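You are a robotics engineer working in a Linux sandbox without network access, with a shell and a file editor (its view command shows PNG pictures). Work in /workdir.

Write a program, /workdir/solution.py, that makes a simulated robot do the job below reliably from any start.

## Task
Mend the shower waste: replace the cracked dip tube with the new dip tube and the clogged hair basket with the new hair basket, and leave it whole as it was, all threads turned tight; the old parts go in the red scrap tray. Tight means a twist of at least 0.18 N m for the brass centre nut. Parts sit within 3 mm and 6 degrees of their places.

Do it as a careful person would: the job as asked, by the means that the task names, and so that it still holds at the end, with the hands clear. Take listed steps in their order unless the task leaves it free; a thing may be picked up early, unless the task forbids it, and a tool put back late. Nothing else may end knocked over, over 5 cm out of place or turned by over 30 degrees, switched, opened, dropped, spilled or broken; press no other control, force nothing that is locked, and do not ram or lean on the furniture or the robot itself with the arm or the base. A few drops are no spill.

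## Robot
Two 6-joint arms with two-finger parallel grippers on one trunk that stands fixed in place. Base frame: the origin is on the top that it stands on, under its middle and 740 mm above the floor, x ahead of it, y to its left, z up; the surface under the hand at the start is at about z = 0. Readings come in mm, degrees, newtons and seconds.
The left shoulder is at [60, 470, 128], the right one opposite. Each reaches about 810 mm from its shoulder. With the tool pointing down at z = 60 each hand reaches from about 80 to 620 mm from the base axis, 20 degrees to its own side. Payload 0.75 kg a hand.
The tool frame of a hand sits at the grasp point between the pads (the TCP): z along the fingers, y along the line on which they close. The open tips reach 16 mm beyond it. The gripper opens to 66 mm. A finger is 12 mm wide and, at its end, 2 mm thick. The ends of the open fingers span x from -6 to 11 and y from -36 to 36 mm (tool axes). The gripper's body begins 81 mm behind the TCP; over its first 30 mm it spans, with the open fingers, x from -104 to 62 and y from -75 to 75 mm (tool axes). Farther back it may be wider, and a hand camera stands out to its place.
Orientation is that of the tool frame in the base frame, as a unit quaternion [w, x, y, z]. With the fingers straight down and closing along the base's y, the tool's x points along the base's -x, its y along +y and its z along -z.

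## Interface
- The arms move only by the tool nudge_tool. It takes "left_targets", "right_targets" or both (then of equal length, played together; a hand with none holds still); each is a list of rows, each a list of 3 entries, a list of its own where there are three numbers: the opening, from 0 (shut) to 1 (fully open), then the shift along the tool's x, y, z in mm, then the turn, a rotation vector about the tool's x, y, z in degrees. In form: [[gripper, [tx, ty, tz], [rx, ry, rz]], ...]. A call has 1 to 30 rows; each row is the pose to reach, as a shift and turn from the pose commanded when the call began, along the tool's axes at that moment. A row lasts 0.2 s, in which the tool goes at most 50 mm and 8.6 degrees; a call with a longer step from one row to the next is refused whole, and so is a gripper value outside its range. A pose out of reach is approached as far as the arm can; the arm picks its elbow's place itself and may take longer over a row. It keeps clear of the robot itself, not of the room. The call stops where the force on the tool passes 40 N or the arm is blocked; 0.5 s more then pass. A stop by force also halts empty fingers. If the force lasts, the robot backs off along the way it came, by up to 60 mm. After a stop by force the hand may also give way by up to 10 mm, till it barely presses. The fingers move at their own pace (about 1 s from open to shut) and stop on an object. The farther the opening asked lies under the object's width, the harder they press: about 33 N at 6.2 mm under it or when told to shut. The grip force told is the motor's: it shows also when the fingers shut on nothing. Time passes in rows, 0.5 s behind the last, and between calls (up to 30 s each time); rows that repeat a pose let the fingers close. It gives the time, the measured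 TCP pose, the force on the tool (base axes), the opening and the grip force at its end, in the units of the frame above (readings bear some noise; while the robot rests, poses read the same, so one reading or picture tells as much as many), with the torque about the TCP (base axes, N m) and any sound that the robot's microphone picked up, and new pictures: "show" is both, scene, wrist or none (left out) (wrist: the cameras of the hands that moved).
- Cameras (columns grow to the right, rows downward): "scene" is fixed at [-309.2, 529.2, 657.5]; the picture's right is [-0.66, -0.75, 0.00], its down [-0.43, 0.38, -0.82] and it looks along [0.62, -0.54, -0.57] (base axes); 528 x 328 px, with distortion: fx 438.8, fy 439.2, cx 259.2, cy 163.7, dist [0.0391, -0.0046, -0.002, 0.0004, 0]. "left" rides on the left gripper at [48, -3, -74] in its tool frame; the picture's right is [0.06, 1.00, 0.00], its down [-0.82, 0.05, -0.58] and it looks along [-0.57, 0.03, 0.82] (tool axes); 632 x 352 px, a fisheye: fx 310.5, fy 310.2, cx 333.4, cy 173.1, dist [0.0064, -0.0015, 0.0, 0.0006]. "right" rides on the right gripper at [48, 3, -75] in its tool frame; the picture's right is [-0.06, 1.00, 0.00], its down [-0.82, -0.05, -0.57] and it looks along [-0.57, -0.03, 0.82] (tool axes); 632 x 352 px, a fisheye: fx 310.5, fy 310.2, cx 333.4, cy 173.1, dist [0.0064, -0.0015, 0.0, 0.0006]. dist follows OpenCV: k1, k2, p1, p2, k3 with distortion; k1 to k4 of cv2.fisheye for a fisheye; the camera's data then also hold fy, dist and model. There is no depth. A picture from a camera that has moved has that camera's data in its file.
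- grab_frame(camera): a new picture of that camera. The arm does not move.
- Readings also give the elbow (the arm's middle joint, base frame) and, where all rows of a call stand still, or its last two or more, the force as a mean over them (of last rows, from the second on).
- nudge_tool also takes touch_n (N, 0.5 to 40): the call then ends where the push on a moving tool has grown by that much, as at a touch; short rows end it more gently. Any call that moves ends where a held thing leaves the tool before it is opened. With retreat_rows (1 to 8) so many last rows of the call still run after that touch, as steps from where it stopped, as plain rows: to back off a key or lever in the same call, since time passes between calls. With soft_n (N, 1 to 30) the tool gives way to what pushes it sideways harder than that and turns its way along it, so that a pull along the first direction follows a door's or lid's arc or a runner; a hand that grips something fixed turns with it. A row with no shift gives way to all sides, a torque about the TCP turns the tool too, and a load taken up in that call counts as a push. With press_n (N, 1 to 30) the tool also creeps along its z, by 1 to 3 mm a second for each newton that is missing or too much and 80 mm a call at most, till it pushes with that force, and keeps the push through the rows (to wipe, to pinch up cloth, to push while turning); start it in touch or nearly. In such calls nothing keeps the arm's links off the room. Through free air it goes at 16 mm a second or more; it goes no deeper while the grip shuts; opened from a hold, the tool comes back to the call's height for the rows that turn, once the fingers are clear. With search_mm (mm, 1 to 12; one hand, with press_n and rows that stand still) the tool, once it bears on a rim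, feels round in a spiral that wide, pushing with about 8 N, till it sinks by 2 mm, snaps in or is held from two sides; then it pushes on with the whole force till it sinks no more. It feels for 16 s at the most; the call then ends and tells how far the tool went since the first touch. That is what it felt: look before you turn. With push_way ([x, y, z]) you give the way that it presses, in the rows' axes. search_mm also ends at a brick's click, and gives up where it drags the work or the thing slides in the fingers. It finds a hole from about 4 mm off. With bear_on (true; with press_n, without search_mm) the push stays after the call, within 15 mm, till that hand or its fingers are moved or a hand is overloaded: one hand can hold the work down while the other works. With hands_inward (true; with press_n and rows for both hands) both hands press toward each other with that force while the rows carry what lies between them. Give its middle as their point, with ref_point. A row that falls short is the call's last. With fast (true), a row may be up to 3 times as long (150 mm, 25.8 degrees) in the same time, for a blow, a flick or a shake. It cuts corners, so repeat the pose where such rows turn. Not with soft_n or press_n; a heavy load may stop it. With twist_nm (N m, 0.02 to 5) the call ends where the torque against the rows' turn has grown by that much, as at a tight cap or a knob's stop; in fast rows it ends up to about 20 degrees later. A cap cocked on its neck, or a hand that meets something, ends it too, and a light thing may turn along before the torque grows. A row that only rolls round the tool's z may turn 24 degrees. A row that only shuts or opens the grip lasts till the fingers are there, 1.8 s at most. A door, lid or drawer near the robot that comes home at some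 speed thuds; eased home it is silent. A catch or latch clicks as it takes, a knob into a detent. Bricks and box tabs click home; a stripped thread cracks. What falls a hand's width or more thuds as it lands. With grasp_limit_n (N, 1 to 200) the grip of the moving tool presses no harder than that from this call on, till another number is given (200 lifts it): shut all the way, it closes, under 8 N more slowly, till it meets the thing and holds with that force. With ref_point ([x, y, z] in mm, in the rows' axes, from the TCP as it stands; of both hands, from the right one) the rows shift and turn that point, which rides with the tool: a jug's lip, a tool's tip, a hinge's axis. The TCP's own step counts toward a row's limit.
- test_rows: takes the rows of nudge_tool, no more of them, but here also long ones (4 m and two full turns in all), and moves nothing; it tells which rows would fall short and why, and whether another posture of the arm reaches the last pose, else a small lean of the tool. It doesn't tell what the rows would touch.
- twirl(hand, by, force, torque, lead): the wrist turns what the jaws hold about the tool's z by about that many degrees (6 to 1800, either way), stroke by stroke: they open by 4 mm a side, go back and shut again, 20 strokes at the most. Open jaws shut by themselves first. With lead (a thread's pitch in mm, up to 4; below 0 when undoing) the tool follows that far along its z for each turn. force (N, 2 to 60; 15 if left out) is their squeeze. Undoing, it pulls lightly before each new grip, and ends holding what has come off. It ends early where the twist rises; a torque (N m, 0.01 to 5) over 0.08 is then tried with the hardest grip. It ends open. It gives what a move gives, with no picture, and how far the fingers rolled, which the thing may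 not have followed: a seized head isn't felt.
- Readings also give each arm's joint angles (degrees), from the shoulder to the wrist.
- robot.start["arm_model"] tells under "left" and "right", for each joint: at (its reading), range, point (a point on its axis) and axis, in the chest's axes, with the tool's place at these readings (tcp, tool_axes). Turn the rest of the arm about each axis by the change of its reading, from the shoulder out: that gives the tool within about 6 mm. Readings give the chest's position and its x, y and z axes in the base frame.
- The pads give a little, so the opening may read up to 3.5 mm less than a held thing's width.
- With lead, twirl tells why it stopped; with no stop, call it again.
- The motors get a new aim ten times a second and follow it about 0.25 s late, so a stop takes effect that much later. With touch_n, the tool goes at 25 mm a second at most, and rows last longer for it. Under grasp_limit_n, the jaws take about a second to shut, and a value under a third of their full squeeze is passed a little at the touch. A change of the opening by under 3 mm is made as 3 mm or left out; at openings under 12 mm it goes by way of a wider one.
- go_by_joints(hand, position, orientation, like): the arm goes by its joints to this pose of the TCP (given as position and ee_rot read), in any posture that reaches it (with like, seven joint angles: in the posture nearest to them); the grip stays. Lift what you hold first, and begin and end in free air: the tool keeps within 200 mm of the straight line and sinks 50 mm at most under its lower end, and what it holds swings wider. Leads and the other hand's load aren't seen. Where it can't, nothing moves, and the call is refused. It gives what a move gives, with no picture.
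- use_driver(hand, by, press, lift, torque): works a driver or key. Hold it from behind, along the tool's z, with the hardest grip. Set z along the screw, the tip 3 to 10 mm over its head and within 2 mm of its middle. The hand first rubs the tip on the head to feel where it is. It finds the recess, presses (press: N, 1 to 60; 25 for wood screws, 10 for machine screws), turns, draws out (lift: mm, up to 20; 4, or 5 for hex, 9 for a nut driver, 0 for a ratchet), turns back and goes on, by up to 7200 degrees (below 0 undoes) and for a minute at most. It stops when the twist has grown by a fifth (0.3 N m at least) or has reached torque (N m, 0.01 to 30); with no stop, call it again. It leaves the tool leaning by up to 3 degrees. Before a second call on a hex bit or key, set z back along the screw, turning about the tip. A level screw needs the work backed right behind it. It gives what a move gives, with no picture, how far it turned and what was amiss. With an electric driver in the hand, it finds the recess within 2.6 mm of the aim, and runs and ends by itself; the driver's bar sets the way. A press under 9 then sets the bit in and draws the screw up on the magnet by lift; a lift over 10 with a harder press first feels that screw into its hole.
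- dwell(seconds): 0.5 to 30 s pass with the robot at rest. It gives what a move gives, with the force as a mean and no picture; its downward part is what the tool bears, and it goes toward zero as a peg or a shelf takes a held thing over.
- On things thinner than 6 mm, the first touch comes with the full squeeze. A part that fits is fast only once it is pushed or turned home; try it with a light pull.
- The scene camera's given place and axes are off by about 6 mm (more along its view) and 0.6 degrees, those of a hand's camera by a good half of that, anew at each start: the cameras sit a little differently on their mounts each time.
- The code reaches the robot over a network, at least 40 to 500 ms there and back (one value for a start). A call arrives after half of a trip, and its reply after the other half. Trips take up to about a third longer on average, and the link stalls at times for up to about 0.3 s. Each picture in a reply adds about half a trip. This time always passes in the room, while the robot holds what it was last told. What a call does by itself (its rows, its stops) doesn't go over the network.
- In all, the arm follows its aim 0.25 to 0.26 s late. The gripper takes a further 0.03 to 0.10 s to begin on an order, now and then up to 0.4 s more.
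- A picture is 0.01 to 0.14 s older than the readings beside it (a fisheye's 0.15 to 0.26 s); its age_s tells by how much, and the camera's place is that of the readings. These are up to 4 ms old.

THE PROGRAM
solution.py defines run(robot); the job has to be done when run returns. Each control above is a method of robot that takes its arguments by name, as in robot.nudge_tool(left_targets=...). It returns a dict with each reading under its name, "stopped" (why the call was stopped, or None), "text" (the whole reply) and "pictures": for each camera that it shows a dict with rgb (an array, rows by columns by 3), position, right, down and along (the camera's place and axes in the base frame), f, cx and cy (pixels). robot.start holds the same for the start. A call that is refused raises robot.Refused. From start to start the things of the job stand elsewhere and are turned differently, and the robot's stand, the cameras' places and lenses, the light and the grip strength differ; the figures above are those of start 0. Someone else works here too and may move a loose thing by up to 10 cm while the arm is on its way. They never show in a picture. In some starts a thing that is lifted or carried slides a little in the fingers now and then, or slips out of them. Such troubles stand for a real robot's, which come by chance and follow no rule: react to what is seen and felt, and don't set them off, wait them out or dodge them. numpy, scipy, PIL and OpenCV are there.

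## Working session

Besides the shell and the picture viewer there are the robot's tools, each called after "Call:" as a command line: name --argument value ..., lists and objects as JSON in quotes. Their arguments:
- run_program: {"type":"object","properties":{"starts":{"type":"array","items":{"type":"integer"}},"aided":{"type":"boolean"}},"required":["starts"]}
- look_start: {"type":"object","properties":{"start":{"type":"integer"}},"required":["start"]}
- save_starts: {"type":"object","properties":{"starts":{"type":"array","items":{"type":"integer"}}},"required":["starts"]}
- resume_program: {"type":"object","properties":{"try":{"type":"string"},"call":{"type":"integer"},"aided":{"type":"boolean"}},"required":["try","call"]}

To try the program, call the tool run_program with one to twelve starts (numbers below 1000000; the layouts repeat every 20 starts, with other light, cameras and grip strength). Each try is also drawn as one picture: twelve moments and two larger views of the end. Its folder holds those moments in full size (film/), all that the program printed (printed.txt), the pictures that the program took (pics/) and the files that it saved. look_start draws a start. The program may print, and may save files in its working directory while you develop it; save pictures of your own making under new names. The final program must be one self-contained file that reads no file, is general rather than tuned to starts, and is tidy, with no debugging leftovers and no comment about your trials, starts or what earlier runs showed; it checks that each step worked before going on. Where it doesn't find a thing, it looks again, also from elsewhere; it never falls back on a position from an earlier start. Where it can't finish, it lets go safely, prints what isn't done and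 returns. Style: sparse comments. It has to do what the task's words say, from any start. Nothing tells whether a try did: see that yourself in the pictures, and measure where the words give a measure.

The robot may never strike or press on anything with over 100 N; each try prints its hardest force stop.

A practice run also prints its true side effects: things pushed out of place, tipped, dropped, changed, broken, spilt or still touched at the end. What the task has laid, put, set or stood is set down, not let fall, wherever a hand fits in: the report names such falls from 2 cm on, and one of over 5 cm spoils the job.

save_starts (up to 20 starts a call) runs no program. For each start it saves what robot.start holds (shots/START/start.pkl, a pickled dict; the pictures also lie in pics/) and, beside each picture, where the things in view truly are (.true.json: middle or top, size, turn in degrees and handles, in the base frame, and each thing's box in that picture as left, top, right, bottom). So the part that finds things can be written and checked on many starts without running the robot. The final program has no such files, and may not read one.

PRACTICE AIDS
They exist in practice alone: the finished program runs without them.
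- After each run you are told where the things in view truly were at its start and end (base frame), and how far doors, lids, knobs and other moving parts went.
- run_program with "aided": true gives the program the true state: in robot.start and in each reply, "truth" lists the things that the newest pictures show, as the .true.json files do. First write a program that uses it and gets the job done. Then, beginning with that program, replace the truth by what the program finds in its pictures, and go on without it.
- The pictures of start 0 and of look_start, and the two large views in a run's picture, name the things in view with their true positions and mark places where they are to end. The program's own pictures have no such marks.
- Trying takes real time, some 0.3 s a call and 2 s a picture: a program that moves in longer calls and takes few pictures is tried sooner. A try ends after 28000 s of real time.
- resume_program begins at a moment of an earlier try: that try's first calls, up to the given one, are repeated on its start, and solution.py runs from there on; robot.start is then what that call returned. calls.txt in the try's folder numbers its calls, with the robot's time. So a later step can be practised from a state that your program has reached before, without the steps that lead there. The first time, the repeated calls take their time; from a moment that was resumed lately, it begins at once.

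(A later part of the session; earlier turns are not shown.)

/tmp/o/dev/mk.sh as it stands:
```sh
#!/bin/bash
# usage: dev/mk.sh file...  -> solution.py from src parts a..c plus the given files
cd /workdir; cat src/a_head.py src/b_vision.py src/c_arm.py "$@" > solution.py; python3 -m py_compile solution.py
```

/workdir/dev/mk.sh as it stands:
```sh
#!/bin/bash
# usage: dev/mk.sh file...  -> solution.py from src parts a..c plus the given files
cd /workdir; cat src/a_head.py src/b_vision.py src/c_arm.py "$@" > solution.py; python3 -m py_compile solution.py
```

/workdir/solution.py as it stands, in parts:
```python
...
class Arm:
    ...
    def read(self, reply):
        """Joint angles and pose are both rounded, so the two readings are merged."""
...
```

Call:
run_program --starts '[246,247,248,249,250,251,252,313,254,255,256,257]'

```text
start 246: the program ran to its end; ended at 830 s after 431 calls; force stops 0; side effects: none; picture: runs/063_start246/film.png
truly, at the start (base frame, mm): shower waste body middle [328.0, 40.0, 45.0], turned -62.0 degrees; new dip tube middle [370.0, 265.0, 30.0], turned -90.0 degrees; new hair basket middle [255.0, 245.0, 21.0], turned -90.0 degrees; chrome waste cover middle [319.0, 35.0, 90.0], turned -62.0 degrees; cracked dip tube middle [319.0, 35.0, 42.0], turned -62.0 degrees; red scrap tray top [252.0, -227.0, 4.0], turned -66.0 degrees; waste spares tray middle [325.0, 285.0, 19.0], turned -90.0 degrees; red scrap tray middle [252.0, -227.0, 14.0], turned -66.0 degrees; shower waste leaflet middle [587.0, 44.0, 133.0], turned -90.0 degrees
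truly, at the end (base frame, mm): shower waste body middle [328.0, 38.0, 45.0], turned -60.0 degrees; new dip tube middle [319.0, 33.0, 42.0], turned -117.0 degrees; new hair basket middle [319.0, 33.0, 60.0], turned -103.0 degrees; chrome waste cover middle [319.0, 33.0, 90.0], turned -63.0 degrees; cracked dip tube middle [294.0, -211.0, 28.0], turned -73.0 degrees; clogged hair basket middle [203.0, -250.0, 19.0], turned -70.0 degrees; red scrap tray top [252.0, -227.0, 4.0], turned -66.0 degrees; red scrap tray middle [252.0, -227.0, 14.0], turned -66.0 degrees; waste spares tray middle [325.0, 285.0, 19.0], turned -90.0 degrees; tap grease tub middle [480.0, -510.0, 20.0], turned -110.0 degrees

start 247: the program ran to its end; ended at 744 s after 431 calls; force stops 0; side effects: none; picture: runs/063_start247/film.png
truly, at the start (base frame, mm): shower waste body middle [275.0, -14.0, 45.0], turned -49.0 degrees; new dip tube middle [317.0, 214.0, 30.0], turned -91.0 degrees; new hair basket middle [200.0, 250.0, 19.0], turned -39.0 degrees; chrome waste cover middle [268.0, -20.0, 90.0], turned -49.0 degrees; red scrap tray top [252.0, -265.0, 4.0], turned -92.0 degrees; waste spares tray middle [272.0, 235.0, 19.0], turned -91.0 degrees; shower waste leaflet middle [522.0, -66.0, 133.0], turned -89.0 degrees; red scrap tray middle [252.0, -265.0, 14.0], turned -92.0 degrees; thread tape reel middle [412.0, 557.0, 23.0], turned -90.0 degrees
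truly, at the end (base frame, mm): shower waste body middle [275.0, -15.0, 45.0], turned -47.0 degrees; new dip tube middle [267.0, -22.0, 42.0], turned -114.0 degrees; new hair basket middle [267.0, -22.0, 60.0], turned -50.0 degrees; brass centre nut middle [267.0, -22.0, 82.0], turned -110.0 degrees; chrome waste cover middle [267.0, -22.0, 90.0], turned -49.0 degrees; cracked dip tube middle [301.0, -274.0, 28.0], turned -72.0 degrees; clogged hair basket middle [200.0, -263.0, 19.0], turned -67.0 degrees; red scrap tray top [252.0, -265.0, 4.0], turned -92.0 degrees; red scrap tray middle [252.0, -265.0, 14.0], turned -92.0 degrees; waste spares tray middle [272.0, 235.0, 19.0], turned -91.0 degrees; thread tape reel middle [412.0, 557.0, 23.0], turned -90.0 degrees; thread tape reel middle [410.0, 560.0, 8.0], turned -90.0 degrees; tap grease tub middle [430.0, -560.0, 20.0], turned -110.0 degrees

start 248: the program ran to its end; ended at 871 s after 428 calls; force stops 0; side effects: none; picture: runs/063_start248/film.png
truly, at the start (base frame, mm): shower waste body middle [295.0, -52.0, 45.0], turned -59.0 degrees; new dip tube middle [256.0, 255.0, 28.0], turned 85.0 degrees; new hair basket middle [267.0, 127.0, 19.0], turned 37.0 degrees; chrome waste cover middle [286.0, -57.0, 90.0], turned -59.0 degrees; red scrap tray top [278.0, -327.0, 4.0], turned -68.0 degrees; waste spares tray middle [255.0, 191.0, 19.0], turned -82.0 degrees; red scrap tray middle [278.0, -327.0, 14.0], turned -68.0 degrees; shower waste leaflet middle [573.0, -72.0, 133.0], turned -88.0 degrees
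truly, at the end (base frame, mm): shower waste body middle [294.0, -53.0, 45.0], turned -59.0 degrees; new dip tube middle [285.0, -59.0, 42.0], turned 67.0 degrees; new hair basket middle [284.0, -59.0, 60.0], turned 59.0 degrees; brass centre nut middle [285.0, -59.0, 82.0], turned -79.0 degrees; chrome waste cover middle [285.0, -59.0, 90.0], turned -59.0 degrees; cracked dip tube middle [323.0, -308.0, 28.0], turned -89.0 degrees; clogged hair basket middle [230.0, -346.0, 19.0], turned -83.0 degrees; red scrap tray top [278.0, -327.0, 4.0], turned -68.0 degrees; red scrap tray middle [278.0, -327.0, 14.0], turned -68.0 degrees; waste spares tray middle [255.0, 191.0, 19.0], turned -82.0 degrees; thread tape reel middle [462.0, 507.0, 23.0], turned -90.0 degrees; thread tape reel middle [460.0, 510.0, 8.0], turned -90.0 degrees

start 249: the program ran to its end; ended at 718 s after 422 calls; force stops 0; side effects: none; picture: runs/063_start249/film.png
truly, at the start (base frame, mm): shower waste body middle [304.0, -12.0, 45.0], turned -91.0 degrees; new dip tube middle [371.0, 251.0, 28.0], turned 75.0 degrees; new hair basket middle [255.0, 145.0, 21.0], turned -90.0 degrees; chrome waste cover middle [294.0, -12.0, 90.0], turned -91.0 degrees; red scrap tray top [307.0, -261.0, 4.0], turned -76.0 degrees; waste spares tray middle [325.0, 185.0, 19.0], turned -90.0 degrees; red scrap tray middle [307.0, -261.0, 14.0], turned -76.0 degrees; shower waste leaflet middle [575.0, -72.0, 133.0], turned -90.0 degrees
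truly, at the end (base frame, mm): shower waste body middle [305.0, -13.0, 45.0], turned -90.0 degrees; new dip tube middle [295.0, -13.0, 42.0], turned 44.0 degrees; new hair basket middle [295.0, -13.0, 60.0], turned -97.0 degrees; brass centre nut middle [295.0, -13.0, 82.0], turned -103.0 degrees; chrome waste cover middle [295.0, -13.0, 90.0], turned -91.0 degrees; cracked dip tube middle [354.0, -248.0, 28.0], turned -115.0 degrees; clogged hair basket middle [255.0, -276.0, 19.0], turned -107.0 degrees; red scrap tray top [307.0, -261.0, 4.0], turned -76.0 degrees; red scrap tray middle [307.0, -261.0, 14.0], turned -76.0 degrees; waste spares tray middle [325.0, 185.0, 19.0], turned -90.0 degrees; thread tape reel middle [462.0, 507.0, 23.0], turned -90.0 degrees; thread tape reel middle [460.0, 510.0, 8.0], turned -90.0 degrees

start 250: the program ran to its end; ended at 917 s after 454 calls; force stops 0; side effects: none; picture: runs/063_start250/film.png
truly, at the start (base frame, mm): shower waste body middle [222.0, -59.0, 45.0], turned -61.0 degrees; new dip tube middle [357.0, 193.0, 30.0], turned -86.0 degrees; new hair basket middle [255.0, 245.0, 19.0], turned -103.0 degrees; chrome waste cover middle [213.0, -64.0, 90.0], turned -61.0 degrees; cracked dip tube middle [213.0, -64.0, 42.0], turned -61.0 degrees; red scrap tray top [323.0, -310.0, 4.0], turned -79.0 degrees; waste spares tray middle [311.0, 210.0, 19.0], turned -86.0 degrees; red scrap tray middle [323.0, -310.0, 14.0], turned -79.0 degrees; shower waste leaflet middle [578.0, -60.0, 133.0], turned -89.0 degrees
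truly, at the end (base frame, mm): shower waste body middle [225.0, -56.0, 45.0], turned -62.0 degrees; new dip tube middle [216.0, -61.0, 42.0], turned -119.0 degrees; new hair basket middle [216.0, -61.0, 60.0], turned -129.0 degrees; brass centre nut middle [216.0, -61.0, 82.0], turned -97.0 degrees; chrome waste cover middle [216.0, -61.0, 90.0], turned -60.0 degrees; cracked dip tube middle [368.0, -304.0, 28.0], turned -102.0 degrees; clogged hair basket middle [274.0, -320.0, 19.0], turned -96.0 degrees; red scrap tray top [323.0, -310.0, 4.0], turned -79.0 degrees; red scrap tray middle [323.0, -310.0, 14.0], turned -79.0 degrees; waste spares tray middle [312.0, 210.0, 19.0], turned -86.0 degrees; thread tape reel middle [460.0, 510.0, 8.0], turned -90.0 degrees
Again: the nut got away.

start 251: the program ran to its end; ended at 772 s after 439 calls; force stops 0; side effects: none; picture: runs/063_start251/film.png
truly, at the start (base frame, mm): shower waste body middle [252.0, -57.0, 45.0], turned -78.0 degrees; new dip tube middle [345.0, 211.0, 29.0], turned 2.0 degrees; new hair basket middle [281.0, 117.0, 19.0], turned 164.0 degrees; chrome waste cover middle [242.0, -59.0, 90.0], turned -78.0 degrees; cracked dip tube middle [242.0, -59.0, 42.0], turned -78.0 degrees; red scrap tray top [311.0, -333.0, 4.0], turned -109.0 degrees; waste spares tray middle [291.0, 168.0, 19.0], turned -96.0 degrees; shower waste leaflet middle [570.0, 50.0, 133.0], turned -92.0 degrees; red scrap tray middle [311.0, -333.0, 14.0], turned -109.0 degrees
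truly, at the end (base frame, mm): shower waste body middle [254.0, -56.0, 45.0], turned -79.0 degrees; new dip tube middle [244.0, -59.0, 42.0], turned -28.0 degrees; new hair basket middle [244.0, -59.0, 60.0], turned 105.0 degrees; chrome waste cover middle [244.0, -58.0, 90.0], turned -79.0 degrees; cracked dip tube middle [355.0, -353.0, 28.0], turned -121.0 degrees; clogged hair basket middle [261.0, -317.0, 19.0], turned -105.0 degrees; red scrap tray top [311.0, -333.0, 4.0], turned -109.0 degrees; red scrap tray middle [311.0, -333.0, 14.0], turned -109.0 degrees; waste spares tray middle [291.0, 168.0, 19.0], turned -96.0 degrees; thread tape reel middle [462.0, 507.0, 23.0], turned -90.0 degrees; thread tape reel middle [460.0, 510.0, 8.0], turned -90.0 degrees

start 252: the program ran to its end; ended at 800 s after 434 calls; force stops 0; side effects: none; picture: runs/063_start252/film.png
truly, at the start (base frame, mm): shower waste body middle [201.0, 6.0, 45.0], turned -86.0 degrees; new dip tube middle [261.0, 274.0, 29.0], turned -119.0 degrees; new hair basket middle [146.0, 245.0, 19.0], turned 126.0 degrees; chrome waste cover middle [191.0, 6.0, 90.0], turned -86.0 degrees; cracked dip tube middle [191.0, 6.0, 42.0], turned -86.0 degrees; clogged hair basket middle [191.0, 6.0, 60.0], turned -86.0 degrees; red scrap tray top [197.0, -252.0, 4.0], turned -59.0 degrees; tap grease tub middle [380.0, -560.0, 20.0], turned -110.0 degrees; waste spares tray middle [225.0, 235.0, 19.0], turned -90.0 degrees; shower waste leaflet middle [480.0, 13.0, 133.0], turned -90.0 degrees; red scrap tray middle [197.0, -252.0, 14.0], turned -59.0 degrees
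truly, at the end (base frame, mm): shower waste body middle [198.0, 14.0, 45.0], turned -88.0 degrees; chrome waste cover middle [188.0, 14.0, 90.0], turned -87.0 degrees; cracked dip tube middle [239.0, -238.0, 28.0], turned -109.0 degrees; clogged hair basket middle [153.0, -281.0, 19.0], turned -96.0 degrees; red scrap tray top [197.0, -252.0, 4.0], turned -59.0 degrees; red scrap tray middle [197.0, -252.0, 14.0], turned -59.0 degrees; waste spares tray middle [225.0, 235.0, 19.0], turned -90.0 degrees; tap grease tub middle [380.0, -560.0, 20.0], turned -110.0 degrees

start 313: the program ran to its end; ended at 730 s after 433 calls; force stops 0; side effects: none; picture: runs/063_start313/film.png
truly, at the start (base frame, mm): shower waste body middle [348.0, 12.0, 45.0], turned -106.0 degrees; new dip tube middle [361.0, 246.0, 30.0], turned -91.0 degrees; new hair basket middle [246.0, 228.0, 21.0], turned -91.0 degrees; chrome waste cover middle [338.0, 15.0, 90.0], turned -106.0 degrees; red scrap tray top [271.0, -235.0, 4.0], turned -83.0 degrees; red scrap tray middle [271.0, -235.0, 14.0], turned -83.0 degrees; waste spares tray middle [317.0, 267.0, 19.0], turned -91.0 degrees; shower waste leaflet middle [571.0, 3.0, 133.0], turned -90.0 degrees
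truly, at the end (base frame, mm): shower waste body middle [346.0, 15.0, 45.0], turned -106.0 degrees; new dip tube middle [336.0, 18.0, 42.0], turned -114.0 degrees; new hair basket middle [336.0, 18.0, 60.0], turned -100.0 degrees; chrome waste cover middle [336.0, 17.0, 90.0], turned -106.0 degrees; cracked dip tube middle [314.0, -229.0, 28.0], turned -122.0 degrees; clogged hair basket middle [215.0, -240.0, 19.0], turned -109.0 degrees; red scrap tray top [271.0, -235.0, 4.0], turned -83.0 degrees; red scrap tray middle [271.0, -235.0, 14.0], turned -83.0 degrees; waste spares tray middle [317.0, 267.0, 19.0], turned -91.0 degrees; tap grease tub middle [480.0, -510.0, 20.0], turned -110.0 degrees

start 254: the program ran to its end; ended at 845 s after 476 calls; force stops 0; side effects: none; picture: runs/063_start254/film.png
truly, at the start (base frame, mm): shower waste body middle [365.0, 11.0, 45.0], turned -93.0 degrees; new dip tube middle [358.0, 238.0, 30.0], turned -95.0 degrees; new hair basket middle [253.0, 290.0, 19.0], turned 153.0 degrees; chrome waste cover middle [354.0, 11.0, 90.0], turned -93.0 degrees; red scrap tray top [275.0, -191.0, 4.0], turned -84.0 degrees; red scrap tray middle [275.0, -191.0, 14.0], turned -84.0 degrees; shower waste leaflet middle [577.0, 0.0, 133.0], turned -92.0 degrees; waste spares tray middle [315.0, 262.0, 19.0], turned -95.0 degrees
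truly, at the end (base frame, mm): shower waste body middle [362.0, 11.0, 45.0], turned -91.0 degrees; new dip tube middle [353.0, 11.0, 42.0], turned -110.0 degrees; new hair basket middle [353.0, 11.0, 60.0], turned 138.0 degrees; chrome waste cover middle [352.0, 11.0, 90.0], turned -93.0 degrees; cracked dip tube middle [338.0, -191.0, 28.0], turned -103.0 degrees; clogged hair basket middle [223.0, -199.0, 19.0], turned -13.0 degrees; red scrap tray top [275.0, -191.0, 4.0], turned -84.0 degrees; red scrap tray middle [275.0, -191.0, 14.0], turned -84.0 degrees; waste spares tray middle [315.0, 262.0, 19.0], turned -95.0 degrees; thread tape reel middle [462.0, 557.0, 23.0], turned -90.0 degrees

start 255: the program ran to its end; ended at 801 s after 428 calls; force stops 0; side effects: none; picture: runs/063_start255/film.png
truly, at the start (base frame, mm): shower waste body middle [294.0, 8.0, 45.0], turned -87.0 degrees; new dip tube middle [307.0, 240.0, 30.0], turned -95.0 degrees; new hair basket middle [220.0, 293.0, 19.0], turned 1.0 degrees; chrome waste cover middle [284.0, 7.0, 90.0], turned -87.0 degrees; red scrap tray top [255.0, -202.0, 4.0], turned -97.0 degrees; waste spares tray middle [264.0, 264.0, 19.0], turned -95.0 degrees; shower waste leaflet middle [521.0, 53.0, 133.0], turned -90.0 degrees; red scrap tray middle [255.0, -202.0, 14.0], turned -97.0 degrees
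truly, at the end (base frame, mm): shower waste body middle [292.0, 11.0, 45.0], turned -87.0 degrees; new dip tube middle [282.0, 10.0, 42.0], turned -112.0 degrees; new hair basket middle [281.0, 11.0, 60.0], turned -16.0 degrees; chrome waste cover middle [282.0, 10.0, 90.0], turned -85.0 degrees; cracked dip tube middle [304.0, -208.0, 28.0], turned -104.0 degrees; clogged hair basket middle [204.0, -199.0, 19.0], turned -68.0 degrees; red scrap tray top [255.0, -202.0, 4.0], turned -97.0 degrees; waste spares tray middle [264.0, 264.0, 19.0], turned -95.0 degrees; red scrap tray middle [255.0, -202.0, 14.0], turned -97.0 degrees; tap grease tub middle [430.0, -510.0, 20.0], turned -110.0 degrees; thread tape reel middle [412.0, 607.0, 23.0], turned -90.0 degrees; thread tape reel middle [410.0, 610.0, 8.0], turned -90.0 degrees

start 256: the program ran to its end; ended at 1167 s after 540 calls; force stops 0; side effects: none; picture: runs/063_start256/film.png
truly, at the start (base frame, mm): shower waste body middle [354.0, 11.0, 45.0], turned -100.0 degrees; new dip tube middle [356.0, 234.0, 30.0], turned -89.0 degrees; new hair basket middle [261.0, 275.0, 19.0], turned -158.0 degrees; chrome waste cover middle [344.0, 13.0, 90.0], turned -100.0 degrees; red scrap tray top [265.0, -251.0, 4.0], turned -73.0 degrees; waste spares tray middle [310.0, 253.0, 19.0], turned -89.0 degrees; shower waste leaflet middle [569.0, 3.0, 133.0], turned -93.0 degrees; red scrap tray middle [265.0, -251.0, 14.0], turned -73.0 degrees
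truly, at the end (base frame, mm): shower waste body middle [355.0, 10.0, 45.0], turned -101.0 degrees; new dip tube middle [345.0, 11.0, 42.0], turned -110.0 degrees; new hair basket middle [345.0, 11.0, 60.0], turned -173.0 degrees; chrome waste cover middle [345.0, 12.0, 90.0], turned -101.0 degrees; cracked dip tube middle [307.0, -243.0, 28.0], turned -118.0 degrees; clogged hair basket middle [212.0, -273.0, 19.0], turned -143.0 degrees; red scrap tray top [265.0, -251.0, 4.0], turned -73.0 degrees; red scrap tray middle [265.0, -251.0, 14.0], turned -73.0 degrees; waste spares tray middle [310.0, 255.0, 19.0], turned -89.0 degrees; thread tape reel middle [462.0, 557.0, 23.0], turned -90.0 degrees
Again: the nut got away.

start 257: the program ran to its end; ended at 805 s after 427 calls; force stops 0; side effects: none; picture: runs/063_start257/film.png
truly, at the start (base frame, mm): shower waste body middle [263.0, -2.0, 45.0], turned -113.0 degrees; new dip tube middle [320.0, 215.0, 30.0], turned -90.0 degrees; new hair basket middle [205.0, 195.0, 21.0], turned -90.0 degrees; chrome waste cover middle [254.0, 2.0, 90.0], turned -113.0 degrees; red scrap tray top [254.0, -267.0, 4.0], turned -116.0 degrees; waste spares tray middle [275.0, 235.0, 19.0], turned -90.0 degrees; red scrap tray middle [254.0, -267.0, 14.0], turned -116.0 degrees; shower waste leaflet middle [522.0, -5.0, 133.0], turned -90.0 degrees
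truly, at the end (base frame, mm): shower waste body middle [263.0, -1.0, 45.0], turned -113.0 degrees; new dip tube middle [254.0, 3.0, 42.0], turned -113.0 degrees; new hair basket middle [254.0, 3.0, 60.0], turned -96.0 degrees; chrome waste cover middle [254.0, 3.0, 90.0], turned -114.0 degrees; cracked dip tube middle [299.0, -291.0, 28.0], turned -143.0 degrees; clogged hair basket middle [206.0, -250.0, 19.0], turned -124.0 degrees; red scrap tray top [254.0, -267.0, 4.0], turned -116.0 degrees; red scrap tray middle [254.0, -267.0, 14.0], turned -116.0 degrees; waste spares tray middle [274.0, 236.0, 19.0], turned -90.0 degrees; thread tape reel middle [412.0, 557.0, 23.0], turned -90.0 degrees; tap grease tub middle [430.0, -560.0, 20.0], turned -110.0 degrees; thread tape reel middle [410.0, 560.0, 8.0], turned -90.0 degrees
```

```bash
cd /workdir; cat dev/lastpics.py; python3 dev/lastpics.py runs/063_
```

```text
# usage: lastpics.py prefix : the wrist picture of each try in which brass shows last and largest
import sys,glob,cv2,numpy as np
tiles=[]
for d in sorted(glob.glob(sys.argv[1]+'*')):
    fs=sorted(f for f in glob.glob(d+'/pics/*.png') if 'scene' not in f)
    def brass(f):
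        im=cv2.imread(f); h=cv2.cvtColor(im,cv2.COLOR_BGR2HSV)[150:300,270:400]
        return ((h[...,0]>14)&(h[...,0]<30)&(h[...,1]>110)&(h[...,2]>90)).sum()
    c=[f for f in fs[-18:] if brass(f)>500]
    f=c[-1] if c else fs[-1]
    im=cv2.imread(f)[60:352,170:490].copy()
    cv2.putText(im,d[-8:]+' '+f.split('/')[-1][:3]+'/'+fs[-1].split('/')[-1][:3],(4,16),0,0.55,(0,255,255),1); tiles.append(im)
while len(tiles)%4: tiles.append(0*tiles[0])
cv2.imwrite('/tmp/m.png',np.vstack([np.hstack(tiles[i:i+4]) for i in range(0,len(tiles),4)]))
```

View /tmp/m.png

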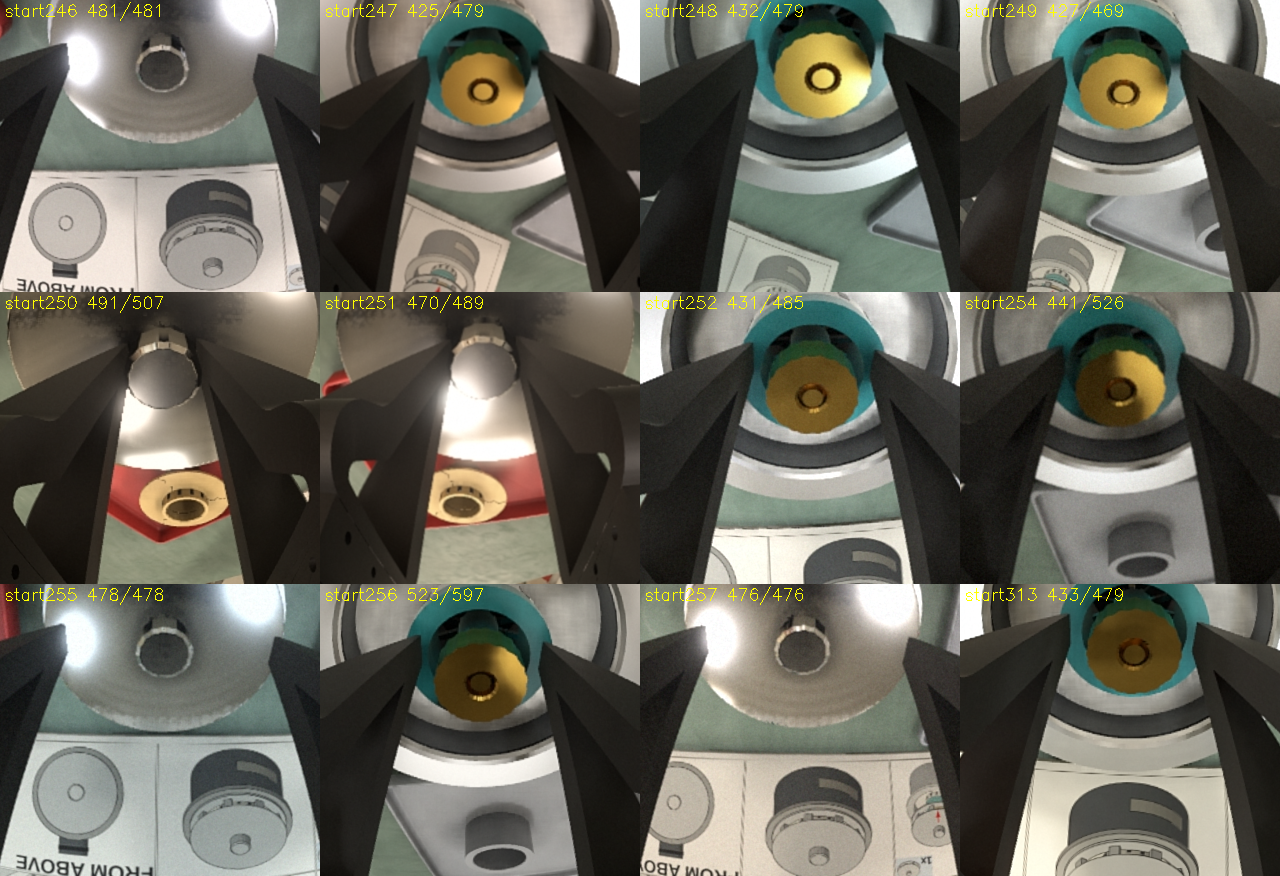

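```bash
cd /workdir; cat > dev/lastpics.py <<'E'
# usage: lastpics.py prefix : the last wrist picture of each try with the nut on the new basket between the fingers
import sys,glob,cv2,numpy as np
tiles=[]
for d in sorted(glob.glob(sys.argv[1]+'*')):
    fs=sorted(f for f in glob.glob(d+'/pics/*.png') if 'scene' not in f)
    def ok(f):
        h=cv2.cvtColor(cv2.imread(f),cv2.COLOR_BGR2HSV)[60:200,270:400]
        return ((h[...,0]>78)&(h[...,0]<100)&(h[...,1]>130)&(h[...,2]>40)).sum()>900 and ((h[...,0]>12)&(h[...,0]<32)&(h[...,1]>80)).sum()>1500
    c=[f for f in fs[-30:] if ok(f)]
    f=c[-1] if c else fs[-1]
    im=cv2.imread(f)[40:220,215:455].copy()
    cv2.putText(im,d.split('start')[-1]+' '+f.split('/')[-1][:3]+'/'+fs[-1].split('/')[-1][:3],(4,16),0,0.55,(0,255,255),1); tiles.append(im)
while len(tiles)%6: tiles.append(0*tiles[0])
cv2.imwrite('/tmp/m.png',np.vstack([np.hstack(tiles[i:i+6]) for i in range(0,len(tiles),6)]))
E
python3 dev/lastpics.py runs/063_; cat > dev/strip.py <<'E'
# strip.py run from to cols scale: wrist pictures of a try in a range of numbers
import sys,glob,cv2,numpy as np
d,a,b,cols,sc=sys.argv[1],int(sys.argv[2]),int(sys.argv[3]),int(sys.argv[4]),float(sys.argv[5]); tiles=[]
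for f in sorted(glob.glob(d+'/pics/*.png')):
    n=int(f.split('/')[-1].split('_')[0])
    if a<=n<=b and 'scene' not in f:
        im=cv2.resize(cv2.imread(f),None,fx=sc,fy=sc,interpolation=cv2.INTER_AREA); cv2.putText(im,f.split('/')[-1][:5],(4,14),0,0.5,(0,255,255),1); tiles.append(im)
while len(tiles)%cols: tiles.append(0*tiles[0])
cv2.imwrite('/tmp/m2.png',np.vstack([np.hstack(tiles[i:i+cols]) for i in range(0,len(tiles),cols)]))
E
for s in 254 256 250; do ls runs/063_start$s/pics | grep png | cut -c1-5 | tr '\n' ' '; echo; done; python3 dev/strip.py runs/063_start256 135 260 7 0.33
```

```text
000_l 000_r 000_s 002_l 005_l 007_l 010_l 012_r 015_r 017_r 020_r 023_l 025_l 028_l 032_r 034_r 037_r 042_r 044_r 047_r 049_l 052_l 054_l 058_l 064_r 070_r 072_l 079_l 096_l 106_l 111_l 115_l 123_l 136_l 146_l 155_l 167_l 171_l 181_r 188_r 191_r 197_r 200_r 208_r 211_r 217_r 220_r 226_r 229_r 238_r 242_l 248_l 254_l 261_l 266_l 274_l 278_l 283_l 289_l 291_l 293_l 297_l 299_l 302_l 304_l 307_l 311_l 314_l 320_l 329_l 332_l 339_l 345_l 348_l 353_l 360_l 369_l 375_l 382_l 390_l 396_l 403_l 409_l 415_l 422_l 428_l 434_l 441_l 448_l 467_l 471_l 474_l 477_l 481_l 485_l 490_l 496_l 502_l 506_l 511_l 526_l 
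000_l 000_r 000_s 002_l 005_l 007_l 011_l 013_r 016_r 018_r 022_r 025_l 027_l 030_l 035_r 037_r 040_r 045_r 047_r 050_r 053_l 055_l 058_l 062_l 067_r 076_r 078_l 086_l 100_l 109_l 114_l 119_l 132_l 142_l 153_l 166_l 174_l 178_l 188_r 195_r 198_r 204_r 207_r 215_r 218_r 225_r 229_r 234_r 237_r 246_r 250_l 256_l 262_l 265_l 268_l 275_l 278_l 285_l 291_l 293_l 295_l 305_l 308_l 313_l 325_l 328_l 332_l 337_l 341_l 344_l 349_l 356_l 370_l 373_l 377_l 380_l 383_l 385_l 388_l 394_l 398_l 405_l 415_l 419_l 423_l 428_l 431_l 435_l 441_l 444_l 449_l 455_l 462_l 472_l 478_l 486_l 492_l 498_l 504_l 511_l 517_l 523_l 530_l 537_l 544_l 563_l 566_l 573_l 579_l 583_l 588_l 597_l 
000_l 000_r 000_s 002_l 005_l 007_l 011_l 013_r 016_r 018_r 021_r 024_l 027_l 030_l 034_r 037_r 040_r 044_l 046_l 049_l 051_r 054_r 057_r 061_r 066_l 073_l 076_r 084_r 098_r 107_r 111_r 116_r 125_r 133_r 145_r 154_r 162_r 166_r 175_r 183_r 186_r 192_r 195_r 204_r 206_r 212_r 215_r 220_r 224_r 232_r 237_l 242_l 249_l 252_l 257_l 265_l 269_l 274_l 281_l 283_l 288_l 298_l 302_r 308_r 319_r 321_r 323_r 326_r 329_r 332_r 336_r 343_r 345_r 347_r 352_r 361_r 368_r 375_r 381_r 388_r 397_r 404_r 410_r 416_r 423_r 430_r 436_r 443_r 462_r 477_r 480_r 485_r 491_r 494_r 497_r 507_r 
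```

View /tmp/m.png

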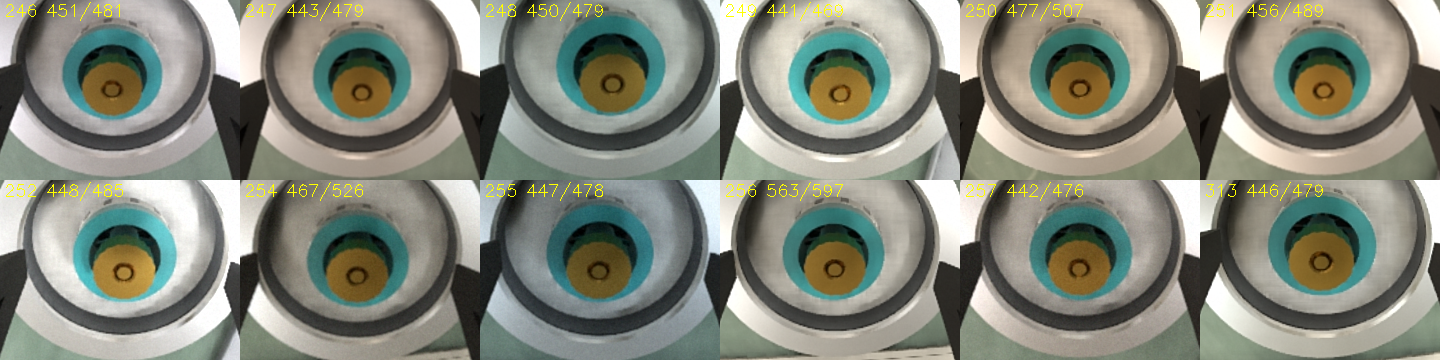

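View /tmp/m2.png

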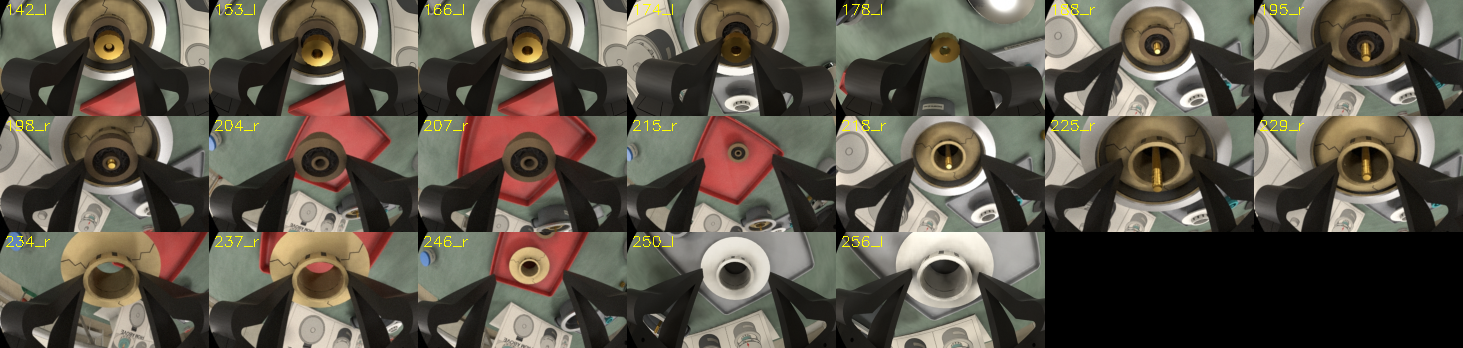

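```bash
cd /workdir; python3 dev/strip.py runs/063_start256 300 452 7 0.33; cp /tmp/m2.png /tmp/m.png;  python3 dev/strip.py runs/063_start254 467 530 6 0.38
```

```text
(no output)
```

View /tmp/m.png

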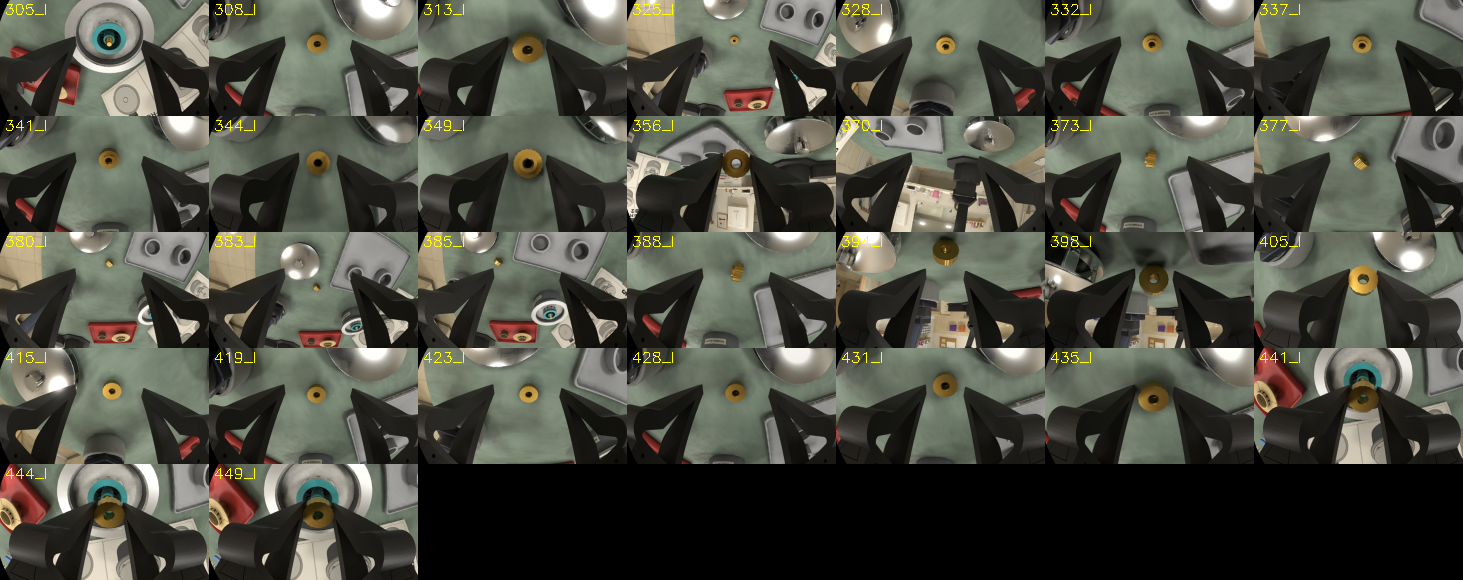

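View /tmp/m2.png

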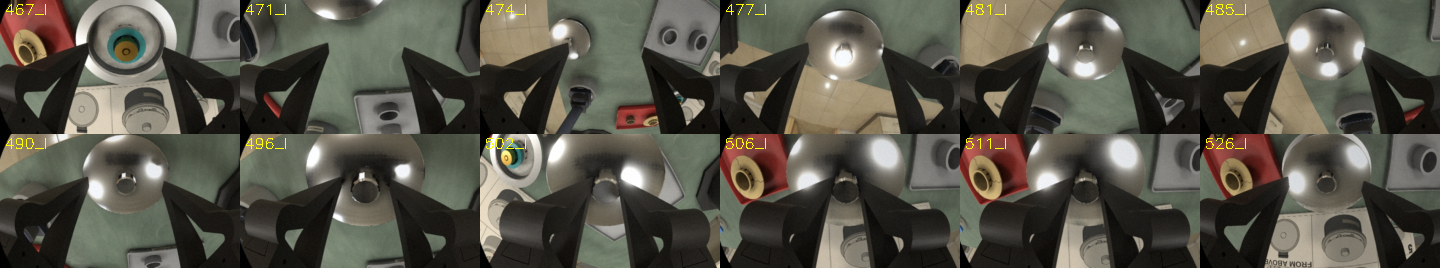

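```bash
cd /workdir; for d in runs/0[3-6][0-9]_start*; do if [ -f $d/printed.txt ] && ! grep -q "_SLIP\|slip.py\|def relost" $d/solution.py; then a=$(grep -h "Again\|Stopped" $d/printed.txt | sed 's/t[0-9]* //' | tr '\n' '|' | cut -c1-150); [ -n "$a" ] && echo "${d#runs/} $a"; fi; done; echo; for d in runs/0[3-6][0-9]_start*; do grep -q "_SLIP\|def relost" $d/solution.py || echo ${d:5:3}; done | uniq -c | tr '\n' ' '
```

```text
037_start4 Again: the clogged basket is stuck.|
037_start8 Again: the new basket could not be gripped.|Again: the new basket could not be gripped.|Again: the new basket could not be gripped.|Again: the new bas
038_start12 Again: the nut got away.|
038_start14 Stopped, as the nut was not found. Not done: undo the nut, scrap the clogged basket, scrap the cracked tube, fit the new tube, fit the new basket, tig
038_start15 Again: the new tube got away.|
038_start17 Stopped, as there is no room for the nut. Not done: undo the nut, scrap the clogged basket, scrap the cracked tube, fit the new tube, fit the new bask
038_start18 Again: the new basket got away.|Again: the nut got away.|
040_start28 Again: the new tube got away.|Again: the new tube did not go in.|
042_start0 Again: the nut got away.|Again: the nut could not be gripped.|Again: the nut could not be gripped.|Again: the nut could not be gripped.|Again: the nut
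042_start1 Again: the nut got away.|Again: the nut could not be gripped.|Again: the nut could not be gripped.|Again: the nut could not be gripped.|Again: the nut
042_start10 Again: the new basket got away.|Again: the new tube got away.|
042_start11 Again: the new tube got away.|Again: the new tube could not be gripped.|Stopped new_tube the new tube was not found|Again: the new basket got away.|St
042_start14 Again: the new tube got away.|Again: the new tube got away.|Again: the new basket got away.|
042_start17 Again: the cover got away.|Again: the cover could not be gripped.|Again: the cover could not be gripped.|Again: the cover could not be gripped.|Again:
042_start2 Again: the nut got away.|Again: the nut got away.|Again: the nut got away.|
042_start3 Again: the nut got away.|Again: the nut got away.|
042_start4 Again: the clogged basket got away.|Again: the cracked tube got away.|
042_start5 Again: the clogged basket got away.|Again: the cracked tube got away.|
042_start7 Again: the cover got away.|Again: the cover could not be gripped.|Again: the cover could not be gripped.|Again: the cover could not be gripped.|Again:
042_start9 Again: the new basket got away.|Again: the new basket got away.|Again: the new tube got away.|
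044_start9125 Stopped, as there is no room for the cover. Nodone: take off the cover, undo the nut, scrap the clogged basket, scrap the cracked tube, fit the new tu
045_start45 Again: the new tube got away.|
055_start213 Stopped, as no place was found in the tray. Nodone: scrap the cracked tube, fit the new tube, fit the new basket, tighten the nut, put on the cover.|
058_start225 Again: the nut got away.|Again: the nut got away.|
058_start233 Again: the new tube got away.|Again: the nut got away.|
058_start293 Again: the nut got away.|Again: the nut could not be gripped.|Again: the nut could not be gripped.|Again: the nut could not be gripped.|Again: the nut
060_start242 Again: the nugot away.|
063_start250 Again: the nugot away.|
063_start256 Again: the nugot away.|

      1 030       1 031       1 032       1 033       1 034       8 035       1 036       8 037      12 038       4 040      12 042      12 043      12 044      12 045      12 047       1 049       1 054      12 055       1 056       1 057      12 058      12 060       2 062      12 063 
```

```bash
cd /workdir; cat > dev/stress.sh <<'E'
#!/bin/bash
# stress build; it needs the dev files
cd /workdir; cat > /tmp/extra.py <<X
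for _f in ('log', 'slip', 'relost'): exec(open('/workdir/dev/%s.py' % _f).read())
$1
X
dev/mk.sh src/d_job.py /tmp/extra.py
E
chmod +x dev/stress.sh; dev/stress.sh "_SLIP.update(per=1,p=0.6)"; tail -3 solution.py
```

```text
    job.leave()
for _f in ('log', 'slip', 'relost'): exec(open('/workdir/dev/%s.py' % _f).read())
_SLIP.update(per=1,p=0.6)
```

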